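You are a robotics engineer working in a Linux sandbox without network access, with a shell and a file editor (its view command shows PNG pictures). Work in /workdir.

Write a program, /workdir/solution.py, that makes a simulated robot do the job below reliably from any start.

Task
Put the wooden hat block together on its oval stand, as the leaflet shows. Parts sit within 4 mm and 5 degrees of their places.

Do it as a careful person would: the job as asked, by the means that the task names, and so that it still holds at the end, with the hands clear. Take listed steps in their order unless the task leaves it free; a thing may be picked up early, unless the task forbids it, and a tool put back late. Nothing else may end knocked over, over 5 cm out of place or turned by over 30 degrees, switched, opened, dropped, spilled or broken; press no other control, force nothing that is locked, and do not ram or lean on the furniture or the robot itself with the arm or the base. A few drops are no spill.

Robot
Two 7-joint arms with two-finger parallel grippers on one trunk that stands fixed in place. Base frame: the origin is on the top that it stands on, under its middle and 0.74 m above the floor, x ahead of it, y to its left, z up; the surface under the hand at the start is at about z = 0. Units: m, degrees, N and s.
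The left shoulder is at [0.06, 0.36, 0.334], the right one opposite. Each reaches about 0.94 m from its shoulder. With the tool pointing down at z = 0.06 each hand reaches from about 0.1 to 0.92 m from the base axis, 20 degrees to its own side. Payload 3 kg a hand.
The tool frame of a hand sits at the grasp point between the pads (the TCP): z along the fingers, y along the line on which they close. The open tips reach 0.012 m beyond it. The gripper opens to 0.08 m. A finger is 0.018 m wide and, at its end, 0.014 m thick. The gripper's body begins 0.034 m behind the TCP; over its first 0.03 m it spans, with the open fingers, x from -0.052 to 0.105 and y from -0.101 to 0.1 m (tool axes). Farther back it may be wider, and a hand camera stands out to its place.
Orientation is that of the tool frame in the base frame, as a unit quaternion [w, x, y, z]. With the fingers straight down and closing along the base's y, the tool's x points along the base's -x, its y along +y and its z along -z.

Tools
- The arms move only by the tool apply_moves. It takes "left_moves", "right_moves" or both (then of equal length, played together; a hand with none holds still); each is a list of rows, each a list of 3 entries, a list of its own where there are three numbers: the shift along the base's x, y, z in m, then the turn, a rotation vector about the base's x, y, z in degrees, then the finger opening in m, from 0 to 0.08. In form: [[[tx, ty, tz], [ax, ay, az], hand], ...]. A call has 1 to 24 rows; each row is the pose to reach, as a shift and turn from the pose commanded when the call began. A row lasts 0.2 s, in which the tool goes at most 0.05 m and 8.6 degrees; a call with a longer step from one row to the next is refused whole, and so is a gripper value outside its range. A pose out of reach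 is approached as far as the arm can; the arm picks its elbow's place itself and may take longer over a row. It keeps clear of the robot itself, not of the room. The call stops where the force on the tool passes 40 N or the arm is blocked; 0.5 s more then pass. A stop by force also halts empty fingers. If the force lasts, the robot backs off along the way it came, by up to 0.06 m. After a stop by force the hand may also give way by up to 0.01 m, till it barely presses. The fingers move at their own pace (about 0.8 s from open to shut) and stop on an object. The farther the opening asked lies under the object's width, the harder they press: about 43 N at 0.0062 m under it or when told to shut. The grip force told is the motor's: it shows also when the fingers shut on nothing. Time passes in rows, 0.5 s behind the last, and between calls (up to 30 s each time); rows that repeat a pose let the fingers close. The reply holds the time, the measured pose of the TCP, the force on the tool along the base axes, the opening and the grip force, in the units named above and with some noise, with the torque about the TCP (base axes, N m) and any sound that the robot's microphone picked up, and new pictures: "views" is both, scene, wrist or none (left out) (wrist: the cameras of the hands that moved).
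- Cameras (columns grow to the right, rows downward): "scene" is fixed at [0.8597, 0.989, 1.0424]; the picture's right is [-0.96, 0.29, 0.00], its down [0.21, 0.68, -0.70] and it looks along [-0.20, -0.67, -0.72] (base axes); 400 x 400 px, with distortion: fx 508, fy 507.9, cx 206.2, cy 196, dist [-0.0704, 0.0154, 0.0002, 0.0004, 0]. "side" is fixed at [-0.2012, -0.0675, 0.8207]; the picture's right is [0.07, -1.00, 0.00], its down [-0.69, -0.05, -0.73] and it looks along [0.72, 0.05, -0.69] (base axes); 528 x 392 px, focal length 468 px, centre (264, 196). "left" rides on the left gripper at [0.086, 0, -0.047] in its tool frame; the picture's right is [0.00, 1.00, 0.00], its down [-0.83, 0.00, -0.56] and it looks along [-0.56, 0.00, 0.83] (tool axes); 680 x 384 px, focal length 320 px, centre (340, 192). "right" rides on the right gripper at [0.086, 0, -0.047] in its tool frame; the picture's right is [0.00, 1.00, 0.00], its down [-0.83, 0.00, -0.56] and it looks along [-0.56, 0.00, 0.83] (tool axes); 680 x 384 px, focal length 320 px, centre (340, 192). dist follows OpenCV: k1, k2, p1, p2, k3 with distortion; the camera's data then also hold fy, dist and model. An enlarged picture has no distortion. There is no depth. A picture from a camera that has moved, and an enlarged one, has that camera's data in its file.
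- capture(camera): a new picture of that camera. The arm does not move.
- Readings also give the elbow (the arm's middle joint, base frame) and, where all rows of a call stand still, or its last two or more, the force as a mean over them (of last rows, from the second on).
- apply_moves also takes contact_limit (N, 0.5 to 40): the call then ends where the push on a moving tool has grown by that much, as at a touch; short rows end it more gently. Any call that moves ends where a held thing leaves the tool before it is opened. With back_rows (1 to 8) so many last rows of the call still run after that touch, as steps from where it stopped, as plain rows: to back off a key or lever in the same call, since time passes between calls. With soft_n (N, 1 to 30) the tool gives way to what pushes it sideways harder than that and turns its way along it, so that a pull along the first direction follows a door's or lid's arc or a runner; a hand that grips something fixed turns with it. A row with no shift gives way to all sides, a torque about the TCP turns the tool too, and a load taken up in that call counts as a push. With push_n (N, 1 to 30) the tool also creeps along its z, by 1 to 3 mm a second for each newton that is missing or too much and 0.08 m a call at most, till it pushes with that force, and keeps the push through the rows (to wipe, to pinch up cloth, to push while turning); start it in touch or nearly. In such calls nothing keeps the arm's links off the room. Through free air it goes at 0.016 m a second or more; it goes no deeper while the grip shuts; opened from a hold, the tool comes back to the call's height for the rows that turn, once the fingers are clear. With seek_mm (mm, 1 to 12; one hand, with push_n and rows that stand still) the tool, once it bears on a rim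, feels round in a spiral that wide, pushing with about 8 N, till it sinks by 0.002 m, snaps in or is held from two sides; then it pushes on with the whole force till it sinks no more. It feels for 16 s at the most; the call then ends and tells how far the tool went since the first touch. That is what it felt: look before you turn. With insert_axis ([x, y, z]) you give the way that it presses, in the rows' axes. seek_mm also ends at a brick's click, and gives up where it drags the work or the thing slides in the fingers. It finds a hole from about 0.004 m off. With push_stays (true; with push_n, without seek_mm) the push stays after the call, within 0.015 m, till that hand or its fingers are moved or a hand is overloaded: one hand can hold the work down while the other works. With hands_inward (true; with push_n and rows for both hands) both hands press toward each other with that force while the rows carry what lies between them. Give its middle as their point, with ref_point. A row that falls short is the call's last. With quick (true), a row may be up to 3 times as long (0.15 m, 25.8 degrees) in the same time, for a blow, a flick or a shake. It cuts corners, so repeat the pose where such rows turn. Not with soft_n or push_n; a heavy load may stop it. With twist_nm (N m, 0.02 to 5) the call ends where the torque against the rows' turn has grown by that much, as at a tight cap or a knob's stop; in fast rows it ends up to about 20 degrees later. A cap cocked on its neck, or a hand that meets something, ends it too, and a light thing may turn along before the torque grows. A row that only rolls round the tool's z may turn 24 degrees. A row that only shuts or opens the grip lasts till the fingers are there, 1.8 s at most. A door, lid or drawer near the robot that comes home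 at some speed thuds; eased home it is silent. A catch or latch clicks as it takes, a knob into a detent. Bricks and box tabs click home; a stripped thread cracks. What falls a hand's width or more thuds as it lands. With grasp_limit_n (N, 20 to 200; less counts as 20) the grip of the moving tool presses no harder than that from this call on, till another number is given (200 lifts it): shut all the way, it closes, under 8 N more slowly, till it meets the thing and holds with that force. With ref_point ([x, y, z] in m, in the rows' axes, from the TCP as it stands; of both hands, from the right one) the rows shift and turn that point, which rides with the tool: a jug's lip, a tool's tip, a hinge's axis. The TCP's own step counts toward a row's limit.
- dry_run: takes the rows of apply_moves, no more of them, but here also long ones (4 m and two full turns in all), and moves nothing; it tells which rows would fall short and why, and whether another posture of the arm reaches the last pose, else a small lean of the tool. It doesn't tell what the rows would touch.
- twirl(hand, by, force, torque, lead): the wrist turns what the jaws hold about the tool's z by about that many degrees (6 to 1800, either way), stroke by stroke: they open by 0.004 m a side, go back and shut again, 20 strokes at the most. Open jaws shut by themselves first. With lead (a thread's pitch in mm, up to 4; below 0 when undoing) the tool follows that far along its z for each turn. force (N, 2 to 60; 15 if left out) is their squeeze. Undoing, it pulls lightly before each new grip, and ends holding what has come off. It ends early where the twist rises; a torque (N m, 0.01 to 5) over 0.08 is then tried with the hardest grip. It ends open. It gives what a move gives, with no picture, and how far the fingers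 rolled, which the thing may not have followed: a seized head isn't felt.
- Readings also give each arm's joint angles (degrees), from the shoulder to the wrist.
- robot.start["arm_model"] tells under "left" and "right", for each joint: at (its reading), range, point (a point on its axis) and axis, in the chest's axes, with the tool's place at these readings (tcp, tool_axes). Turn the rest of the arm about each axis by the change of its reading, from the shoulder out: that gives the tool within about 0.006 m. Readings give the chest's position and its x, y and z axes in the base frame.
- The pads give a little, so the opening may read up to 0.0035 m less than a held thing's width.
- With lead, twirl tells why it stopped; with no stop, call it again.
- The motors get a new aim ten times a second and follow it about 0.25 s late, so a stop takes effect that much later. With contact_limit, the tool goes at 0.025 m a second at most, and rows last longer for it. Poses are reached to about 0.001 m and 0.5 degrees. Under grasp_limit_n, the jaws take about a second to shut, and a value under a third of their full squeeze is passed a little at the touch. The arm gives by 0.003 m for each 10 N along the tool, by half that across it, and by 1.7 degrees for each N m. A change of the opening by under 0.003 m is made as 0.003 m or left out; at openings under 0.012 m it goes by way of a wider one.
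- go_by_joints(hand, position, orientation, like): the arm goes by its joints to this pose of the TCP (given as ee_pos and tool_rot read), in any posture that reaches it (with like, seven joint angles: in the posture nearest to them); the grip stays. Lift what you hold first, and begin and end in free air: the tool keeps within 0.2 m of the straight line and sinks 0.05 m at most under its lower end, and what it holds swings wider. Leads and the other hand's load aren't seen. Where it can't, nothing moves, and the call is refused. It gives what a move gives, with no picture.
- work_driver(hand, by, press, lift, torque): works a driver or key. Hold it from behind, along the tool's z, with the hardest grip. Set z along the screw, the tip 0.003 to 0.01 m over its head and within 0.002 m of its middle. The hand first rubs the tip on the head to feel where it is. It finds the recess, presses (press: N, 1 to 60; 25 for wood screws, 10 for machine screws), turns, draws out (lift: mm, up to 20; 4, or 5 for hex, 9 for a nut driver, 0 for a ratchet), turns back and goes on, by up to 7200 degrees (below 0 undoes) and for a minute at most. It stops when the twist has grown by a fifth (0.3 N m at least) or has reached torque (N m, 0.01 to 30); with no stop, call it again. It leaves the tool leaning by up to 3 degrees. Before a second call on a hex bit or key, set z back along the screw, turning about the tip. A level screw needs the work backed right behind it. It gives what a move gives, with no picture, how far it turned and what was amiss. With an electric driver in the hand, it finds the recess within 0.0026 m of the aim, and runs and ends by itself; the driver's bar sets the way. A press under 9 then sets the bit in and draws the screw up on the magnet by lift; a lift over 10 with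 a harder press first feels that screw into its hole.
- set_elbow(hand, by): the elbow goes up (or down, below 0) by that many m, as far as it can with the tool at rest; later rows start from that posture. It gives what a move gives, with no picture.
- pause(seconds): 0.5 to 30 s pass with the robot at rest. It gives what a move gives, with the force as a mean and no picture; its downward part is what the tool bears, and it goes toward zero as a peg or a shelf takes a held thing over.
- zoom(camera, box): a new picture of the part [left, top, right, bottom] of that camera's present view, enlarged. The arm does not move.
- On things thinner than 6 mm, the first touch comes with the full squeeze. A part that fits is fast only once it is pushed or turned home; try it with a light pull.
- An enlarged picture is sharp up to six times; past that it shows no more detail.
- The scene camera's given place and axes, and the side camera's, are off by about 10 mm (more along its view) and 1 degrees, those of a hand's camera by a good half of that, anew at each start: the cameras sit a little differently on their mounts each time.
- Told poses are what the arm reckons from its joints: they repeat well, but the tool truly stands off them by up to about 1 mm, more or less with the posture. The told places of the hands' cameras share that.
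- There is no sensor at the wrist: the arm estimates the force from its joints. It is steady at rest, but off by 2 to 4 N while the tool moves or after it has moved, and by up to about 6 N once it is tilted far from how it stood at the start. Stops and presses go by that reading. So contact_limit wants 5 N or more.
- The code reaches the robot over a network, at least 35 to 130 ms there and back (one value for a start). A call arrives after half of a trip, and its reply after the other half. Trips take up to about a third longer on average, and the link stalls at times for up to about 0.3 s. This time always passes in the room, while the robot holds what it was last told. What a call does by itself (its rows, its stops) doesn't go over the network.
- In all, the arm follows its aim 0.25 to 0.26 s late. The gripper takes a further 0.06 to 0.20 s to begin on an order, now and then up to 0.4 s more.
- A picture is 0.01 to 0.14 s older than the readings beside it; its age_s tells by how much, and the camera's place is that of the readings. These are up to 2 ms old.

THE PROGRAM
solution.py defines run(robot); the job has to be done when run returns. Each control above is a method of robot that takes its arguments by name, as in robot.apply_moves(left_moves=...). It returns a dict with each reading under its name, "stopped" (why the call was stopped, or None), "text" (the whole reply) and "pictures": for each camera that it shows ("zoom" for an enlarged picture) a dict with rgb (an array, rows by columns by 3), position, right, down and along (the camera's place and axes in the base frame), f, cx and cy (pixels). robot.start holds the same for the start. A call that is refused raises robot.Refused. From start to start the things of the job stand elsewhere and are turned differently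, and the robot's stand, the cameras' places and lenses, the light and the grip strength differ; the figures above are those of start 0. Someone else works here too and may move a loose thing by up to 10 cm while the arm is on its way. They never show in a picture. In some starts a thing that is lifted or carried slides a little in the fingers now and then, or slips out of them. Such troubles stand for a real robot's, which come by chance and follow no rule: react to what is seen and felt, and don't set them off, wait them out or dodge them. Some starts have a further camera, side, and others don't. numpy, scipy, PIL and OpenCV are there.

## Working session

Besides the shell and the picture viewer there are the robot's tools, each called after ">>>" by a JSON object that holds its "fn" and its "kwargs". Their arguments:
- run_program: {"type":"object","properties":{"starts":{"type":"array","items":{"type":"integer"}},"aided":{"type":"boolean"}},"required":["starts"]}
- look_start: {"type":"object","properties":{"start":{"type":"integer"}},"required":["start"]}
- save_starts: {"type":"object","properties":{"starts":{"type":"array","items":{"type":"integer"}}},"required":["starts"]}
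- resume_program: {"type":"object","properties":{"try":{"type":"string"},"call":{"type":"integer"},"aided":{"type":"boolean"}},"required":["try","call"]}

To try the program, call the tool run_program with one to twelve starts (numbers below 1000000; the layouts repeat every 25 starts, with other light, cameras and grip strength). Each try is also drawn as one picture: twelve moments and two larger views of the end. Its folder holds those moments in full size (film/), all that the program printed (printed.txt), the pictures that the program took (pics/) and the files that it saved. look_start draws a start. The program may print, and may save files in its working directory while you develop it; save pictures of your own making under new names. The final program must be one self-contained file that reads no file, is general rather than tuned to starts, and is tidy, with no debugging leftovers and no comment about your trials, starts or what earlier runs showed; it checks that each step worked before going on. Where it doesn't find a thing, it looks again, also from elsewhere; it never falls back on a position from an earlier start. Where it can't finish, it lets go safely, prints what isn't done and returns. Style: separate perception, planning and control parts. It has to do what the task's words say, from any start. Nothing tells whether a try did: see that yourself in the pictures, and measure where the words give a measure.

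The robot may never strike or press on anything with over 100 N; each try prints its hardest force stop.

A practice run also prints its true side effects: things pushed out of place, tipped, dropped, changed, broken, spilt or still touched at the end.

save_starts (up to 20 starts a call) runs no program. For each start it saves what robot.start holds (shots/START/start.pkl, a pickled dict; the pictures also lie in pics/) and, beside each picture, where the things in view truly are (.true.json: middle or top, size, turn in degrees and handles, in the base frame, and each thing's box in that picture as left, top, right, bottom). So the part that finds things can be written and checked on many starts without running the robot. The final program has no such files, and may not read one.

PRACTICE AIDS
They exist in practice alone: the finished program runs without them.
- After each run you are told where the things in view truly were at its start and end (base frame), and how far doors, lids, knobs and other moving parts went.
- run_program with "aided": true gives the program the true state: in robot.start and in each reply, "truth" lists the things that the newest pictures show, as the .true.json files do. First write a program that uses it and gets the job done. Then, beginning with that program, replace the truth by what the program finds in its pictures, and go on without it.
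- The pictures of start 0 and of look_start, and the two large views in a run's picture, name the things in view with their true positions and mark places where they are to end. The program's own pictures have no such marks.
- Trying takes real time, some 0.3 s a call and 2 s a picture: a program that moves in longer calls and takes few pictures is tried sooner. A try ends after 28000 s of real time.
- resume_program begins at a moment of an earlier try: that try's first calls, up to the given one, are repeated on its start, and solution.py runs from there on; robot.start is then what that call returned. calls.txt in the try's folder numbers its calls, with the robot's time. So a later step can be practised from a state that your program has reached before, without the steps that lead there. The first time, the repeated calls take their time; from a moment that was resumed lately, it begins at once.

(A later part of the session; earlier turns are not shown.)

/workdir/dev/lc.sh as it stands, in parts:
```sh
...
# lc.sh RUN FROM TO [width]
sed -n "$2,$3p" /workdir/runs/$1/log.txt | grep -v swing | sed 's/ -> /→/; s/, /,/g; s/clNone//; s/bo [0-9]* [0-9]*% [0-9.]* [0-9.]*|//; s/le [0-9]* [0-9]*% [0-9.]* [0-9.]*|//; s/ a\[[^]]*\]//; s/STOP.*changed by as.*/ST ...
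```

```bash
cd /workdir; grep -E "STROKE|PRINT|wall" runs/022_start8/log.txt | cut -c1-170; echo; grep -E "STROKE|PRINT|wall" runs/022_start12/log.txt | cut -c1-170; echo; grep -E "STROKE|PRINT|wall" runs/022_start1/log.txt | cut -c1-170 | head -24
```

```text
PRINT Setback: the long crown piece isn't in its seat
STROKE 25s [0.279, 0.379, -0.001] -5 CD left 5 [0.358, 0.427, 0.034] z[-0.6, 0.1, -0.8] => [0.275, 0.379, 0.024] 10
STROKE 9s [0.276, 0.38, -0.0] 11 CD left 5 [0.247, 0.491, 0.044] z[-0.4, -0.6, -0.6] => [0.287, 0.321, 0.024] 11
STROKE 4s [0.292, 0.33, -0.0] 16 CD left 5 [0.254, 0.438, 0.044] z[-0.4, -0.7, -0.6] => [0.309, 0.273, 0.025] 16
STROKE 9s [0.299, 0.285, -0.0] 17 CD right 4 [0.223, 0.263, 0.044] z[-0.3, -0.1, -1.0] => [0.316, 0.304, 0.025] -2
PRINT Setback: go_by_joints was refused: it found no way there; nothing moved
STROKE 6s [0.311, 0.3, -0.0] 4 CD left 5 [0.331, 0.421, 0.045] z[-0.6, -0.0, -0.8] => [0.311, 0.294, 0.025] -8
STROKE 8s [0.311, 0.297, -0.001] -2 CD right 5 [0.379, 0.24, 0.041] z[0.0, -0.0, -1.0] => [0.308, 0.298, 0.024] -17
STROKE 4s [0.304, 0.298, -0.001] -15 CD right 4 [0.225, 0.309, 0.045] z[-0.3, -0.2, -1.0] => [0.315, 0.285, 0.024] -2
STROKE 4s [0.306, 0.296, -0.001] -13 CD right 4 [0.227, 0.303, 0.045] z[-0.3, -0.2, -1.0] => [0.315, 0.285, 0.024] -1
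STROKE 4s [0.312, 0.286, -0.001] -3 CD right TIP [0.236, 0.276, 0.045] z[-0.2, -0.2, -1.0] => [0.377, 0.282, 0.058] 110
STROKE 9s [0.306, 0.29, -0.001] -3 CD right 5 [0.336, 0.406, 0.043] z[0.2, 0.2, -1.0] => [0.305, 0.284, 0.024] -16
STROKE 5s [0.306, 0.285, -0.001] -12 CD right 4 [0.227, 0.292, 0.045] z[-0.3, -0.2, -1.0] => [0.315, 0.275, 0.024] -2
STROKE 4s [0.312, 0.276, -0.001] -3 CD right TIP [0.236, 0.267, 0.045] z[-0.2, -0.2, -1.0] => [0.377, 0.272, 0.058] 108
PRINT The hat block is put together.
wall 1154s calls 578

PRINT Setback: the long crown piece slipped out of the fingers
PRINT Setback: the brim half is no longer where it was
PRINT Setback: the key piece slipped out of the fingers
PRINT Not done: can't find the key piece. Not in place: key piece
wall 536s calls 270

STROKE 24s [0.321, 0.228, -0.002] 1 CD right 5 [0.324, 0.111, 0.04] z[-0.0, -0.0, -1.0] => [0.32, 0.288, 0.023] 1
STROKE 45s [0.32, 0.286, -0.001] 1 CD right 5 [0.323, 0.168, 0.041] z[-0.0, -0.0, -1.0] => [0.32, 0.346, 0.024] 1
STROKE 28s [0.319, 0.343, -0.001] 1 CD right 5 [0.321, 0.225, 0.041] z[-0.0, -0.0, -1.0] => [0.318, 0.403, 0.024] 1
STROKE 33s [0.319, 0.4, -0.001] 1 CD left 5 [0.225, 0.444, 0.044] z[-0.4, -0.4, -0.8] => [0.325, 0.4, 0.024] -15
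STROKE 16s [0.319, 0.399, -0.002] -6 CD left 5 [0.231, 0.453, 0.043] z[-0.4, -0.3, -0.8] => [0.325, 0.397, 0.023] -22
STROKE 31s [0.319, 0.399, -0.001] -10 CD left 5 [0.235, 0.459, 0.044] z[-0.5, -0.3, -0.8] => [0.325, 0.397, 0.024] -25
STROKE 14s [0.319, 0.399, -0.001] -14 CD right 5 [0.292, 0.285, 0.041] z[-0.0, 0.0, -1.0] => [0.333, 0.457, 0.024] -14
STROKE 6s [0.333, 0.455, -0.001] -13 CD left 5 [0.258, 0.518, 0.037] z[-0.1, -0.5, -0.8] => [0.345, 0.447, 0.024] -50
STROKE 12s [0.341, 0.442, -0.001] -40 CD left 5 [0.294, 0.526, 0.044] z[-0.4, -0.4, -0.8] => [0.345, 0.437, 0.023] -55
STROKE 13s [0.342, 0.439, -0.001] -45 CD right 5 [0.258, 0.354, 0.041] z[-0.2, 0.2, -1.0] => [0.385, 0.481, 0.024] -45
STROKE 9s [0.379, 0.482, -0.001] -40 CD left 5 [0.315, 0.544, 0.04] z[-0.2, -0.2, -1.0] => [0.398, 0.466, 0.024] -40
STROKE 3s [0.394, 0.467, -0.001] -41 CD left 5 [0.353, 0.557, 0.044] z[-0.3, -0.0, -1.0] => [0.401, 0.455, 0.024] -78
STROKE 2s [0.4, 0.455, -0.001] -67 CD left 4 [0.37, 0.54, 0.043] z[-0.3, 0.1, -1.0] => [0.422, 0.443, 0.024] -89
STROKE 2s [0.405, 0.452, -0.001] -74 CD left 4 [0.387, 0.54, 0.043] z[-0.3, 0.2, -1.0] => [0.419, 0.443, 0.024] -89
STROKE 6s [0.406, 0.446, -0.0] -88 CD right 5 [0.3, 0.423, 0.045] z[-0.0, 0.3, -1.0] => [0.411, 0.447, 0.024] -76
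STROKE 3s [0.412, 0.449, -0.001] -81 CD left 4 [0.399, 0.527, 0.044] z[-0.0, 0.3, -1.0] => [0.42, 0.443, 0.024] -89
STROKE 2s [0.417, 0.445, -0.001] -88 CD left TIP [0.424, 0.533, 0.044] z[-0.2, 0.2, -1.0] => [0.419, 0.381, 0.058] -101
STROKE 3s [0.4, 0.456, -0.001] -71 CD left 4 [0.376, 0.543, 0.043] z[-0.3, 0.1, -1.0] => [0.418, 0.443, 0.024] -89
STROKE 6s [0.406, 0.446, -0.0] -89 CD right 5 [0.299, 0.424, 0.045] z[-0.0, 0.3, -1.0] => [0.411, 0.447, 0.024] -76
STROKE 3s [0.412, 0.449, -0.001] -82 CD left 4 [0.403, 0.537, 0.041] z[0.0, -0.0, -1.0] => [0.418, 0.443, 0.024] -89
STROKE 3s [0.413, 0.447, -0.0] -84 CD left 4 [0.408, 0.536, 0.042] z[0.0, -0.0, -1.0] => [0.417, 0.443, 0.025] -89
STROKE 3s [0.413, 0.447, -0.0] -84 CD left 4 [0.408, 0.536, 0.042] z[0.0, -0.0, -1.0] => [0.418, 0.443, 0.025] -89
STROKE 2s [0.413, 0.447, -0.0] -84 CD left 4 [0.408, 0.536, 0.042] z[0.0, -0.0, -1.0] => [0.417, 0.443, 0.025] -89
STROKE 2s [0.413, 0.447, -0.0] -84 CD left 4 [0.408, 0.536, 0.042] z[0.0, -0.0, -1.0] => [0.417, 0.443, 0.025] -89
```

```bash
cd /workdir && grep -n -A14 "TIP" runs/022_start8/log.txt | grep -E "TIP|[0-9]r d" | sed 's/ -> /→/; s/, /,/g; s/STOP.*changed by as.*/STOP/' | cut -c1-150 | head -40; echo;  grep -n -A14 "TIP" runs/022_start12/log.txt | grep -E "TIP|[0-9]r d" | sed 's/ -> /→/; s/, /,/g; s/STOP.*changed by as.*/STOP/' | cut -c1-150; echo; grep -n -A14 "TIP" runs/022_start1/log.txt | grep -E "TIP|[0-9]r d" | sed 's/ -> /→/; s/, /,/g; s/STOP.*changed by as.*/STOP/' | cut -c1-150 | head -24
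```

```text
298:STROKE 4s [0.312,0.286,-0.001] -3 CD right TIP [0.236,0.276,0.045] z[-0.2,-0.2,-1.0] => [0.377,0.282,0.058] 110
301-#340 t741 r 3r d[0.0,0.0,0.0] a[0,0,0] o0 clNone→[332.6,279.3,209.9] F[-0.1,-1.0,0.6] w0.0  
302-#341 t750 r 8r d[-96.7,-2.9,-164.8] a[0.2,-0.0,-0.0] o0 cl12.0→[236.3,276.1,45.1] F[1.0,1.5,-0.5] w0.0  
303-#342 t752 r 5r d[19.6,-0.2,-0.0] a[-0.2,0.0,0.1] o0 cl9.0→[246.6,276.0,45.4] F[-0.9,0.7,-1.0] w0.0 STOP
304-#343 t756 r 20r d[69.9,-1.7,75.2] a[-0.2,0.0,0.0] o0 clNone→[317.0,274.2,121.6] F[-3.6,0.1,2.4] w0.0  
305-#344 t759 r 10r d[58.5,-1.5,6.7] a[0.0,-0.0,0.0] o0 clNone→[375.5,271.9,130.6] F[-3.0,-5.8,8.7] w0.0  
306-#345 t761 r 6r d[13.6,13.0,79.4] a[0.0,0.0,0.0] o0 clNone→[389.0,285.7,206.6] F[0.6,-0.2,-1.2] w0.0  
307-#346 t763 r 3r d[0.0,0.0,0.0] a[0,0,0] o80 clNone→[388.8,285.7,206.6] F[0.4,-0.1,-1.5] w79.7  
380:STROKE 4s [0.312,0.276,-0.001] -3 CD right TIP [0.236,0.267,0.045] z[-0.2,-0.2,-1.0] => [0.377,0.272,0.058] 108
383-#440 t990 r 3r d[0.0,0.0,0.0] a[0,0,0] o0 clNone→[331.0,266.4,210.2] F[1.3,0.4,0.8] w0.0  
384-#441 t999 r 8r d[-95.4,0.3,-165.2] a[0.0,0.3,0.2] o0 cl12.0→[235.3,266.6,45.0] F[1.0,0.8,1.8] w0.0  
385-#442 t1001 r 6r d[20.3,-0.4,0.0] a[-0.0,-0.3,-0.2] o0 cl9.0→[246.7,266.6,45.6] F[-0.9,1.2,1.1] w0.0 STOP
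386-#443 t1006 r 20r d[69.9,-2.0,75.0] a[-0.2,-0.1,-0.2] o0 clNone→[315.9,264.6,121.0] F[-2.7,2.6,1.8] w0.0  
387-#444 t1008 r 10r d[58.5,-1.6,6.7] a[0.0,-0.0,0.0] o0 clNone→[375.4,261.5,130.3] F[-5.3,-5.4,8.8] w0.0  
388-#445 t1010 r 6r d[13.4,13.1,79.7] a[0.0,0.0,0.0] o0 clNone→[388.8,275.6,206.2] F[0.5,0.4,-0.6] w0.0  
389-#446 t1012 r 3r d[0.0,0.0,0.0] a[0,0,0] o80 clNone→[388.7,275.6,206.2] F[0.4,0.5,-0.8] w79.9  


454:STROKE 2s [0.417,0.445,-0.001] -88 CD left TIP [0.424,0.533,0.044] z[-0.2,0.2,-1.0] => [0.419,0.381,0.058] -101
457-#523 t1275 l 3r d[0.0,0.0,0.0] a[0,0,0] o0 clNone→[437.1,519.9,209.6] F[0.6,-1.0,1.5] w0.0  
458-#524 t1283 l 6r d[-13.3,12.8,-166.0] a[0.0,0.1,-0.1] o0 cl12.0→[424.2,532.9,44.1] F[0.6,-1.2,0.6] w0.0  
459-#525 t1285 l 6r d[-0.2,-20.2,-0.5] a[0.0,0.1,-0.2] o0 cl9.0→[424.2,518.7,44.0] F[0.4,2.3,-0.7] w0.0 STOP
460-#526 t1289 l 20r d[0.4,-62.0,70.2] a[0.0,0.1,-0.1] o0 clNone→[425.3,456.6,115.9] F[3.1,5.1,2.3] w0.0  
461-#527 t1292 l 12r d[0.7,-69.4,11.2] a[-0.0,-0.0,0.0] o0 clNone→[428.0,387.5,128.5] F[3.9,3.8,8.2] w0.0  
462-#528 t1294 l 6r d[13.1,-13.2,81.5] a[0.0,0.0,0.0] o0 clNone→[437.8,373.3,206.2] F[1.6,-0.3,0.4] w0.0  
463-#529 t1296 l 3r d[0.0,0.0,0.0] a[0,0,0] o80 clNone→[437.9,373.3,206.1] F[1.5,-0.4,0.4] w80.1  
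```

```bash
cd /workdir; ls; ls src dev; wc -l src/*.py; ls runs | tail -20
```

```text
dev
pics
runs
shots
solution.py
src
start0
v
dev:
build.py
e1.py
e2.py
e3.py
e4.py
e5.py
e6.py
e7.py
ed.py
fit1.py
fit2.py
fit3.py
kin0.py
lc.sh
lg.sh
lib.py
log.py
mem.py
mkx.py
mont.py
pics.py
rec.py
sc1.py
shapes_fit.py
show.py
sol_016.py
src_016
src_019
st1.py
sum.py
t1.py
t2.py
t3.py
t4.py
t5.py
t6.py
t7.py
t8.py
t9.py
t_kin.py
tmp_a.py
tmp_e.py
tools.py
x1.py
x2.py
x_sc.py
xlib.py

src:
a_geometry.py
b_models.py
c_perception.py
c_search.py
d_grasps.py
d_planning.py
d_righting.py
e_control.py
f_job.py
  141 src/a_geometry.py
  277 src/b_models.py
  182 src/c_perception.py
  335 src/c_search.py
  145 src/d_grasps.py
  331 src/d_planning.py
  200 src/d_righting.py
   74 src/e_control.py
  338 src/f_job.py
 2023 total
016_start16
016_start17
016_start18
016_start4
016_start9
017_start18
018_start8
019_start10
019_start11
019_start12
019_start13
019_start14
019_start15
019_start8
019_start9
020_start12
021_start8
022_start1
022_start12
022_start8
```

```bash
cd /workdir; cat src/f_job.py
```

```text
# ======================================================================================
# Control: the job
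# ======================================================================================

class Stuck(Exception):
    """There is no way to go on."""


class Job:
    """Fetches and seats one part after the other, and looks after every step."""

    MAX_ROUNDS = 60
    TOUCH = 9.0
    BUMP = 12.0
    # The brim's holes have to slide over the pegs' tips, and the key between the crown pieces.
    PRESS = {BRIM: 24.0, LONG: TOUCH, SHORT: TOUCH, KEY: 16.0}
    ON_PEGS = PEG_TOP - STAND_TOP - 0.005
    # Where else a part is tried, in its own frame, when it lands on something instead of going in.
    FEELERS = [(0, 0), (0, 0), (0, 0.0007), (0, -0.0007), (0.001, 0.0014), (-0.001, -0.0014), (0.0015, 0), (-0.0015, 0)]

    def __init__(self, robot):
        self.body, self.scene = Body(robot), Scene()
        self.assembly, self.router = Assembly(self.scene), Router(self.body, self.scene)
        self.planner = Planner(self.router, self.assembly)
        self.hold = self.goal = None

    def work(self):
        for _ in range(self.MAX_ROUNDS):
            try:
                if self.scene.missing():
                    self.survey()
                if not self.hold and not self.assembly.loose():
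                    self.inspect()
                    if not self.assembly.loose():
                        return
                    continue
                if self.hold:
                    self.deliver()
                elif transfer := self.planner.next_transfer():
                    self.fetch(transfer)
                else:
                    self.stand_up()
            except Setback as setback:
                print(f"Setback: {setback}")
                self.withdraw()
        raise Stuck("too many setbacks")

    # Moving

    def travel(self, hand, q):
        """Takes an empty hand to a posture; tells whether there was a route."""
        if np.abs(q - self.body.joints(hand)).max() < 5:
            return True
        route = self.router.route(hand, q)
        for posture in route or []:
            self.body.swing(hand, posture)
        return route is not None

    def send_home(self, hand):
        """Takes an empty hand out of the way; where the other arm hems it in, that one goes first if it can."""
        homes = self.router.homes
        if not self.travel(hand, homes[hand]) and not self.hold and self.travel(other(hand), homes[other(hand)]):
            self.travel(hand, homes[hand])

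    def move(self, hand, poses, **options):
        """Moves a hand, and the belief about what it holds; tells why it stopped early, if it did."""
        stopped = self.body.move(hand, poses, **options)
        if self.hold and self.hold.hand == hand:
            part = self.hold.part
            part.pose = self.body.tool(hand) @ inverse(self.hold.grasp)
            if self.body.width(hand) < self.hold.planned.width - 0.012:
                self.hold = None
                self.scene.lose(part)
                raise Setback(f"the {part.shape.name} slipped out of the fingers")
        return stopped

    def move_freely(self, hand, poses, **options):
        if stopped := self.move(hand, poses, **options):
            raise Setback(f"the {hand} hand met something: {stopped}")

    def withdraw(self):
        """Takes each hand that is down among the things straight up."""
        for hand in HANDS:
            tool, holds = self.body.tool(hand), self.hold and self.hold.hand == hand
            try:
                if holds:
                    self.move(hand, [shifted(tool, 0.02 * Z)])
                elif tool[2, 3] < Planner.HOVER_HEIGHT:
                    self.move(hand, self.planner.approach(tool)[::-1])
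            except Setback as setback:
                print(f"Setback: {setback}")

    # Looking

    def view(self, hand, of=None):
        picture = self.body.picture(hand, of)
        return View(picture, self.scene.mounts[hand], self.body.clouds("left") + self.body.clouds("right"))

    def track(self, views):
        """Updates the scene from the views, along with how the held part sits in the fingers."""
        found, hold = self.scene.found(), self.hold
        if hold:
            T = self.body.tool(hold.hand) @ inverse(hold.grasp)
            self.scene.assume(hold.part, T, Scene.in_hand(T, hold.grasp))
        self.scene.track(views, hold)
        if hold:
            hold.grasp = inverse(hold.part.pose) @ self.body.tool(hold.hand)
        return [thing for thing in found if thing.pose is None]

    def look(self, views):
        if gone := self.track(views):
            raise Setback(f"the {gone[0].shape.name} is no longer where it was")

    def tour(self, hand, again):
        postures, reached = self.body.chains[hand].postures(survey_poses(hand, again))
        views = [self.view(hand) for q in postures[reached] if self.travel(hand, q)]
        self.send_home(hand)
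        return views

    def survey(self):
        """Searches for the missing things from high up, and again from other places if any isn't found."""
        hands = [other(self.hold.hand)] if self.hold else HANDS
        for hand in hands:
            self.send_home(hand)
        views = []
        for again in (False, True):
            views += [view for hand in hands for view in self.tour(hand, again)]
            if self.scene.found():
                self.track(views)
            self.scene.search(views, self.assembly.vacancies())
            if not self.scene.missing():
                return
        if self.scene.stand.pose is None or not self.hold and all(part.pose is None for part in self.assembly.due()):
            raise Stuck("can't find the " + ", ".join(thing.shape.name for thing in self.scene.missing()))

    def inspect(self):
        """Looks the finished block over from both sides."""
        views = []
        for hand in HANDS:
            self.send_home(hand)
        for hand in HANDS:
            points = self.block_points()
            if self.watch(hand, points):
                views.append(self.view(hand, points))
            self.send_home(hand)
        self.look(views)

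    def block_points(self):
        return apply(self.scene.stand.pose, np.vstack([oval(0.135, 0.12, 0.02, 16), oval(0.08, 0.06, 0.13, 12)]))

    def watch(self, hand, points):
        return any(self.travel(hand, q) for q in self.router.watching(hand, points)[:6])

    # Fetching

    def fetch(self, transfer):
        hand, part, grasp = transfer.hand, transfer.part, transfer.grasp
        self.send_home(other(hand))
        self.planner.grudges[hand, grasp] += 0.5
        if not self.travel(hand, transfer.posture):
            raise Setback(f"the {hand} arm has no route to the {part.shape.name}")
        self.body.openings[hand] = grasp.entering
        planned = part.pose
        self.move_freely(hand, [self.planner.approach(self.checked_pick(transfer, planned))[1]], contact_limit=self.BUMP)
        pick = self.checked_pick(transfer, planned)
        self.move_freely(hand, [self.planner.approach(pick)[1], pick], contact_limit=self.BUMP)
        self.body.set_opening(hand, 0.0)
        if not -0.007 < self.body.width(hand) - grasp.width < 0.004:
            self.body.set_opening(hand, grasp.entering)
            self.scene.lose(part)
            raise Setback(f"the fingers didn't close well on the {part.shape.name}")
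        self.planner.grudges[hand, grasp] -= 0.5
        self.planner.grudges[part] += 1
        self.hold, self.goal = Hold(hand, part, grasp.pose, grasp), transfer.goal
        self.move_freely(hand, [shifted(self.body.tool(hand), 0.012 * Z)], step=0.006)
        self.look([self.view(hand)])

    def checked_pick(self, transfer, planned):
        """The tool's pose for the grasp after a fresh look, provided that things still lie as when it was planned."""
        hand, part, grasp = transfer.hand, transfer.part, transfer.grasp
        self.check_unmoved(hand, part, planned)
        pick = part.pose @ grasp.pose
        if not self.planner.has_room(self.router.room(hand, (part,)), [*self.planner.approach(pick), pick], grasp):
            raise Setback(f"things round the {part.shape.name} have moved")
        return pick

    def check_unmoved(self, hand, part, planned):
        self.look([self.view(hand)])
        distance, angle = gap_between(planned, part.pose)
        if distance > 0.01 or angle > 8:
            raise Setback(f"the {part.shape.name} has moved")

    # Standing up what has fallen over

    def stand_up(self):
        """Makes the next push toward standing up a lying long piece, and looks where that leaves it."""
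        for part in filter(Righter.is_lying, self.scene.parts):
            if stroke := Righter(self.planner, part).next_stroke():
                break
        else:
            raise Stuck(f"there is no way to take hold of the {self.assembly.due()[0].shape.name}")
        hand, (run_up, *tools) = stroke.hand, stroke.tools
        self.send_home(other(hand))
        if not self.travel(hand, stroke.posture):
            raise Setback(f"the {hand} arm has no route to the {part.shape.name}")
        self.check_unmoved(hand, part, part.pose)
        self.body.set_opening(hand, 0.0)
        self.move_freely(hand, [self.planner.approach(run_up)[1], run_up], contact_limit=self.BUMP)
        self.scene.assume(part, stroke.result, Scene.ANYHOW)
        if stroke.tips_up:
            self.tip_up(hand, run_up, tools)
        else:
            self.move(hand, tools, step=0.01, contact_limit=self.TOUCH)
            self.move(hand, [self.body.tool(hand) @ inverse(tools[0]) @ run_up])
        self.move_freely(hand, self.planner.approach(self.body.tool(hand))[::-1], step=0.015)
        self.body.set_opening(hand, FULL_OPENING)
        self.scene.lose(part)

    def tip_up(self, hand, run_up, arc):
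        """Feels where the piece bears on the board's edge, and from there takes its crown up and over."""
        ahead = unit((arc[0] - run_up)[:3, 3])
        if self.move(hand, [shifted(arc[0], 0.006 * ahead)], step=0.004, contact_limit=self.TOUCH):
            offset = ahead @ (self.body.tool(hand) - arc[0])[:3, 3] + Lying.SQUEEZE
            self.move(hand, shifted(np.array(arc), offset * ahead), step=0.006)

    # Delivering

    def deliver(self):
        hand, part = self.hold.hand, self.hold.part
        self.send_home(other(hand))
        goals = [] if self.goal is None else [self.goal] + (self.planner.seats(part) if self.goal.on_stand else [])
        goal, path = self.planner.delivery(self.hold, goals + self.planner.spots(part))
        if goal is None:
            self.planner.grudges[hand, self.hold.planned] += 2
            self.put_down()
            raise Setback(f"the {part.shape.name} can't be taken anywhere as it is held")
        self.goal = goal
        self.move_freely(hand, path, step=0.025)
        box = box_corners(part.shape.low, part.shape.high)
        points = np.vstack([apply(part.pose, box), apply(self.assembly.way(goal)[-1], box)])
        points = np.vstack([points, self.block_points()]) if goal.on_stand else points
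        watched = self.watch(other(hand), points)

        def look():
            self.look([self.view(hand)] + ([self.view(other(hand), points)] if watched else []))

        self.lower(goal, look)
        self.release(part.pose if goal.on_stand else goal.pose)
        look()
        if goal.on_stand and not self.assembly.seat_of(part):
            raise Setback(f"the {part.shape.name} isn't in its seat")

    def bring(self, tool, touch):
        """Takes the holding hand to a pose, or till it touches something; tells how far above that it then is."""
        hand = self.hold.hand
        self.move(hand, [tool], contact_limit=touch)
        return self.body.tool(hand)[2, 3] - tool[2, 3]

    def align(self, goal, look):
        """Brings the held part over its goal, till a look shows that it is there."""
        hold = self.hold
        for attempt in range(5):
            look()
            hover = self.assembly.way(goal)[0] @ hold.grasp
            distance, angle = gap_between(hold.part.pose, hover @ inverse(hold.grasp))
            if attempt and distance < 0.002 and angle < 1 or not goal.on_stand and distance < 0.005 and angle < 3:
                return
            level = shifted(hover, max(self.body.tool(hold.hand)[2, 3] - hover[2, 3], 0) * Z)
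            self.move_freely(hold.hand, [level, hover], contact_limit=self.BUMP)
        self.goal = None
        raise Setback(f"the {hold.part.shape.name} won't stay over its place")

    def lower(self, goal, look):
        """Sets the held part down in its goal; where it lands on something, lifts it and tries again."""
        hand, shape = self.hold.hand, goal.shape
        slack, press = (0.003, self.PRESS[shape]) if goal.on_stand else (0.006, self.TOUCH)
        for feeler in self.FEELERS:
            self.align(goal, look)
            shift = self.assembly.way(goal)[-1][:3, :2] @ feeler
            hover, *steps, end = shifted(self.assembly.way(goal) @ self.hold.grasp, shift)
            self.bring(hover, self.BUMP)
            if all(self.bring(T, press) < slack for T in steps) and self.bring(shifted(end, -slack * Z), self.TOUCH) < 2.2 * slack:
                return
            if goal.on_stand and shape is BRIM and self.body.tool(hand)[2, 3] - end[2, 3] < self.ON_PEGS:
                return self.ease_down(end[2, 3])
            tool = self.body.tool(hand)
            self.move(hand, [shifted(tool, (hover[2, 3] - tool[2, 3]) * Z)], step=0.01)
        self.goal = None
        raise Setback(f"the {shape.name} won't go in")

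    def ease_down(self, height):
        """Frees a brim half that binds on its pegs by gripping it anew; pulling it would lift the stand."""
        hand = self.hold.hand
        for _ in range(3):
            self.body.set_opening(hand, self.hold.planned.leaving)
            self.body.set_opening(hand, 0.0)
            tool = self.body.tool(hand)
            if self.bring(shifted(tool, (height - tool[2, 3]) * Z), self.PRESS[BRIM]) < 0.002:
                return

    def put_down(self):
        """Lowers the held part till it rests on whatever is under it, and lets go."""
        hand, part = self.hold.hand, self.hold.part
        fall = apply(part.pose, part.shape.corners)[:, 2].min() + 0.01
        self.bring(shifted(self.body.tool(hand), -fall * Z), self.TOUCH)
        self.release(part.pose)
        self.scene.lose(part)

    def release(self, T):
        """Lets go of the part, which is then expected at T, and backs away."""
        hold, self.hold = self.hold, None
        self.scene.assume(hold.part, T, Scene.RELEASED)
        self.body.set_opening(hold.hand, hold.planned.leaving)
        self.move_freely(hold.hand, self.planner.approach(self.body.tool(hold.hand))[::-1], step=0.015)

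    def finish(self):
        """Leaves both hands empty and clear of the things."""
        try:
            if self.hold:
                self.put_down()
            for hand in HANDS:
                self.send_home(hand)
        except Setback as setback:
            print(f"Setback: {setback}")
            self.withdraw()


def run(robot):
    job = Job(robot)
    try:
        job.work()
        outcome = "The hat block is put together."
    except Stuck as reason:
        outcome = f"Not done: {reason}. Not in place: " + ", ".join(part.shape.name for part in job.assembly.loose())
    job.finish()
    print(outcome)
```

```bash
cd /workdir; cat src/d_righting.py
```

```text
# ======================================================================================
# Planning: a long piece on its side is too wide for the jaws, so it is pushed with its
# foot against the board's edge, and tipped up over that edge
# ======================================================================================

@dataclass(eq=False)
class Push:
    """The poses that a lying piece goes through, and for each way of pointing the shut fingers, those of the tool."""
    motion: np.ndarray
    tools: np.ndarray
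    tips_up: bool = False


@dataclass
class Stroke:
    """A push as one arm is to make it, and where that leaves the piece."""
    hand: str
    posture: np.ndarray
    tools: np.ndarray
    tips_up: bool
    result: np.ndarray


class Lying:
    """The long piece on its flat or its curved side, and how a fingertip can move it.

    Its poses are those of a level frame on the floor under its centre of mass, with x toward its foot.
    """

    FOOT = 0.048
    RUN_UP = 0.012
    SQUEEZE = 0.002
    FIST = Gripper.points(0.0)
    # A spot to push on: the heading of the push, and how far to the left of the centre of mass it acts.
    CROWN = (0, 0)
    SPOTS = [CROWN, (0, -0.035), (0, 0.035), (180, 0), (180, -0.02), (180, 0.02), (180, -0.055), (180, 0.055),
             (90, 0), (90, -0.03), (-90, 0), (-90, 0.03)]
    POINTINGS = [turn(Z, bearing) @ turn(Y, lean) @ turn(Z, roll) @ TOOL_DOWN for roll in range(0, 360, 45)
                 for bearing, lean in [(0, 0), *itertools.product(range(0, 360, 45), (18, 34, 50))]]

    def __init__(self, up, height, gyration):
        """Takes the way that its curved side faces, the height to push at, and how widely its weight is spread."""
        self.rest = pose((self.FOOT, 0, LONG.high[1]), np.c_[-up * Y, up * Z, -X])
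        self.solid, self.height, self.gyration = Solid(apply(self.rest, LONG.corners)), height, gyration
        self.skin = self.solid.skin(0.015)
        self.base = self.skin[self.skin[:, 2] < BOARD_TOP + 0.002]

    def _touching(self, T, ahead):
        """The tool brought up to the piece from behind T; None unless it is the fingers that meet it."""
        T = shifted(T, -0.15 * ahead)
        T = shifted(T, min(self.solid.entry(apply(T, self.FIST), ahead), 0.3) * ahead)
        return T if self.solid.distance(apply(T, self.FIST[self.FIST[:, 2] < -0.03])).min() > 0.004 else None

    def _fingertip(self, T, ahead):
        """The foremost and lowest point of the fingers, in the tool's frame."""
        tips = self.FIST[self.FIST[:, 2] > 0.011]
        reach = apply(T, tips) @ (ahead - Z)
        return tips[reach > reach.max() - 0.001].mean(0)

    @cached_property
    def touches(self):
        touches = {}
        for bearing, side in self.SPOTS:
            ahead, left = turn(Z, bearing)[:3, :2].T
            tools = [shifted(T, side * left + self.height * Z - apply(T, self._fingertip(T, ahead))) for T in self.POINTINGS]
            tools = [self._touching(T, ahead) for T in tools if apply(T, self.FIST)[:, 2].min() > 0.004]
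            touches[bearing, side] = np.array([T for T in tools if T is not None])
        return touches

    def push(self, spot, motion):
        """The tool runs up to the spot, and then goes along with the piece."""
        run_up = pose(-self.RUN_UP * turn(Z, spot[0])[:3, 0])
        return Push(np.array(motion), np.array([run_up, *motion]) @ self.touches[spot][:, None])

    @cached_property
    def slides(self):
        """A push beside the centre of mass turns the piece about a point on the other side of it."""
        pushes = []
        for (bearing, side), length in itertools.product(self.SPOTS, (0.025, 0.06)):
            ahead, left = turn(Z, bearing)[:3, :2].T
            pivot = -self.gyration ** 2 / (side or 1e-5) * left
            lever = self.touches[bearing, side][:, :2, 3].mean(0) - pivot[:2]
            angle = np.degrees(length / np.linalg.norm(lever)) * np.sign(pivot @ left)
            pushes.append(self.push((bearing, side), [spun(np.eye(4), pivot, a) for a in np.linspace(0, angle, 4)]))
        return pushes

    @cached_property
    def tip_up(self):
        """The fingertip squeezes the piece against the edge and lifts it round; a leaning tool straightens meanwhile."""
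        shares, paths = np.linspace(0, 1, 10), []
        motion = np.array([spun(np.eye(4), self.FOOT * X + BOARD_TOP * Z, 90 * share, Y) for share in shares])
        for first in self.touches[self.CROWN]:
            tip, lean = apply(first, self._fingertip(first, X)), np.degrees(np.arctan2(first[0, 2], -first[2, 2]))
            touching = [self._touching(spun(first, tip, share * (max(lean, 0) - 90), Y), X) for share in shares]
            if all(T is not None for T in touching):
                paths.append([shifted(first, -self.RUN_UP * X), *motion @ shifted(np.array(touching), self.SQUEEZE * X)])
        return Push(motion, np.array(paths), tips_up=True)


class Righter:
    """Searches for the fewest pushes that stand a lying long piece on the board."""

    FLAT_DOWN, CURVE_DOWN = Lying(1, 0.016, 0.05), Lying(-1, 0.03, 0.028)
    MOST_TRIALS = 600
    COARSE_FIST = thinned(Lying.FIST, 0.012)

    def __init__(self, planner, part):
        self.planner, self.scene = planner, planner.scene
        self.lying = self.FLAT_DOWN if part.pose[2, 1] > 0 else self.CURVE_DOWN
        middle = apply(part.pose, Lying.FOOT * Z) - LONG.high[1] * Z
        self.start = pose(middle) @ turn(Z, heading(-part.pose[:3, 2]))
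        self.rooms = {hand: planner.router.room(hand, (part,), other_at_home=True) for hand in HANDS}
        self.obstacles = Room([thing for thing in self.scene.found() if thing not in (part, self.scene.board)],
                              [MAST] + [Solid(planner.router.body.clouds(hand)[0]) for hand in HANDS])
        halves = np.tile(BOARD.high[:2], 2)
        self.edges = [(self.scene.board.pose @ turn(Z, 90 * i) @ pose(-halves[i] * X), halves[i - 1]) for i in range(4)]

    @staticmethod
    def is_lying(part):
        return part.shape is LONG and part.pose is not None and abs(part.pose[2, 1]) > 0.8

    def _on_board(self, points):
        """How far inside the board's outline the points are."""
        return (BOARD.high[:2] - np.abs(apply(inverse(self.scene.board.pose), points)[..., :2])).min(-1)

    def _has_way(self, start, push):
        """Whether the piece stays on the table, meets nothing, and doesn't have to climb onto the board."""
        poses = start @ push.motion
        gaps = self.obstacles.clearance_at(shifted(poses, 0.008 * Z), self.lying.skin)
        overlaps = np.array([self._on_board(apply(T, self.lying.base)).max() for T in poses])
        climbs = self._on_board(start[:3, 3]) < 0 and overlaps.max() > max(overlaps[0], 0) + 0.006 and not push.tips_up
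        return not climbs and gaps.min() > min(0.005, gaps[0] - 0.001) and self.scene.table.distance(poses[-1, :3, 3]) < -0.08

    def _stroke(self, start, push):
        """The easiest way for an arm to make the push, or None."""
        if not self._has_way(start, push):
            return None
        paths, options = start @ push.tools, []
        for hand in HANDS:
            gaps = self.rooms[hand].clearance_at(paths[:, [0, -1]], self.COARSE_FIST).reshape(-1, 2).min(1)
            clear = paths[gaps > 0.003]
            costs = self.planner.reach_costs(hand, clear[:, [0, -1]]).reshape(-1, 2).sum(1) if len(clear) else []
            options += [(cost + path[0, 2, 2], hand, path) for cost, path in zip(costs, clear) if cost < np.inf]
        for _, hand, path in sorted(options, key=lambda option: option[0])[:10]:
            way = [*self.planner.approach(path[0]), *path, *self.planner.approach(path[-1])[::-1]]
            chain, room = self.planner.chains[hand], self.rooms[hand]
            (q,), _ = chain.postures(way[0])
            if (room.clearance_at(in_steps(way), Lying.FIST).min() > 0.003
                    and self.planner.strain_along(chain, q, way, room) < Planner.MOST_STRAIN):
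                return Stroke(hand, q, path, push.tips_up, start @ push.motion[-1] @ self.lying.rest)
        return None

    def _dockings(self, start):
        """With its foot near an edge, the push that brings it flush; or, once it is, the one that tips it up."""
        for edge, half in self.edges:
            local = inverse(edge) @ start
            yaw = heading(local[:3, 0])
            corner = apply(local, (Lying.FOOT, -np.sign(yaw) * self.lying.base[:, 1].max(), 0))
            gap = -corner[0] / np.cos(np.radians(yaw))
            touching = local @ pose(gap * X)
            flush = spun(touching, corner + gap * local[:3, 0], -yaw)
            if abs(yaw) < 25 and -0.004 < gap < 0.06 and abs(flush[1, 3]) < half - 0.04:
                if abs(yaw) < 3 and gap < 0.004:
                    yield edge @ shifted(flush, -flush[2, 3] * Z), self.lying.tip_up
                else:
                    yield start, self.lying.push(Lying.CROWN, inverse(local) @ [local, touching, flush])

    def _berths(self):
        """The poses against the board's edges from which the piece can be tipped up."""
        poses = [edge @ pose((-Lying.FOOT, y, 0)) for edge, half in self.edges for y in np.arange(0.05 - half, half - 0.04, 0.03)]
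        return [T for T in poses if gap_between(T, self.start)[0] < 0.45 and self._stroke(T, self.lying.tip_up)]

    def next_stroke(self):
        berths = self._berths()
        order, seen, frontier = itertools.count(), set(), []

        def branch(pose_now, pushes_so_far, first):
            for start, push in [*self._dockings(pose_now), *((pose_now, push) for push in self.lying.slides)]:
                end = start @ push.motion[-1]
                to_go = min(distance + angle / 900 for distance, angle in (gap_between(end, T) for T in berths))
                guess = pushes_so_far + (-np.inf if push.tips_up else 35 * to_go)
                heapq.heappush(frontier, (guess, next(order), start, push, pushes_so_far + 1, first))

        if berths:
            branch(self.start, 0, None)
        for _ in range(self.MOST_TRIALS):
            if not frontier:
                break
            _, _, start, push, count, first = heapq.heappop(frontier)
            end = start @ push.motion[-1]
            cell = (*np.round(end[:2, 3] / 0.012), round(heading(end[:3, 0]) / 8), len(push.motion))
            if cell not in seen and (stroke := self._stroke(start, push)):
                if push.tips_up:
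                    return first or stroke
                seen.add(cell)
                floor = BOARD_TOP * (self._on_board(end[:3, 3]) > 0)
                branch(shifted(end, (floor - end[2, 3]) * Z), count, first or stroke)
        return None
```

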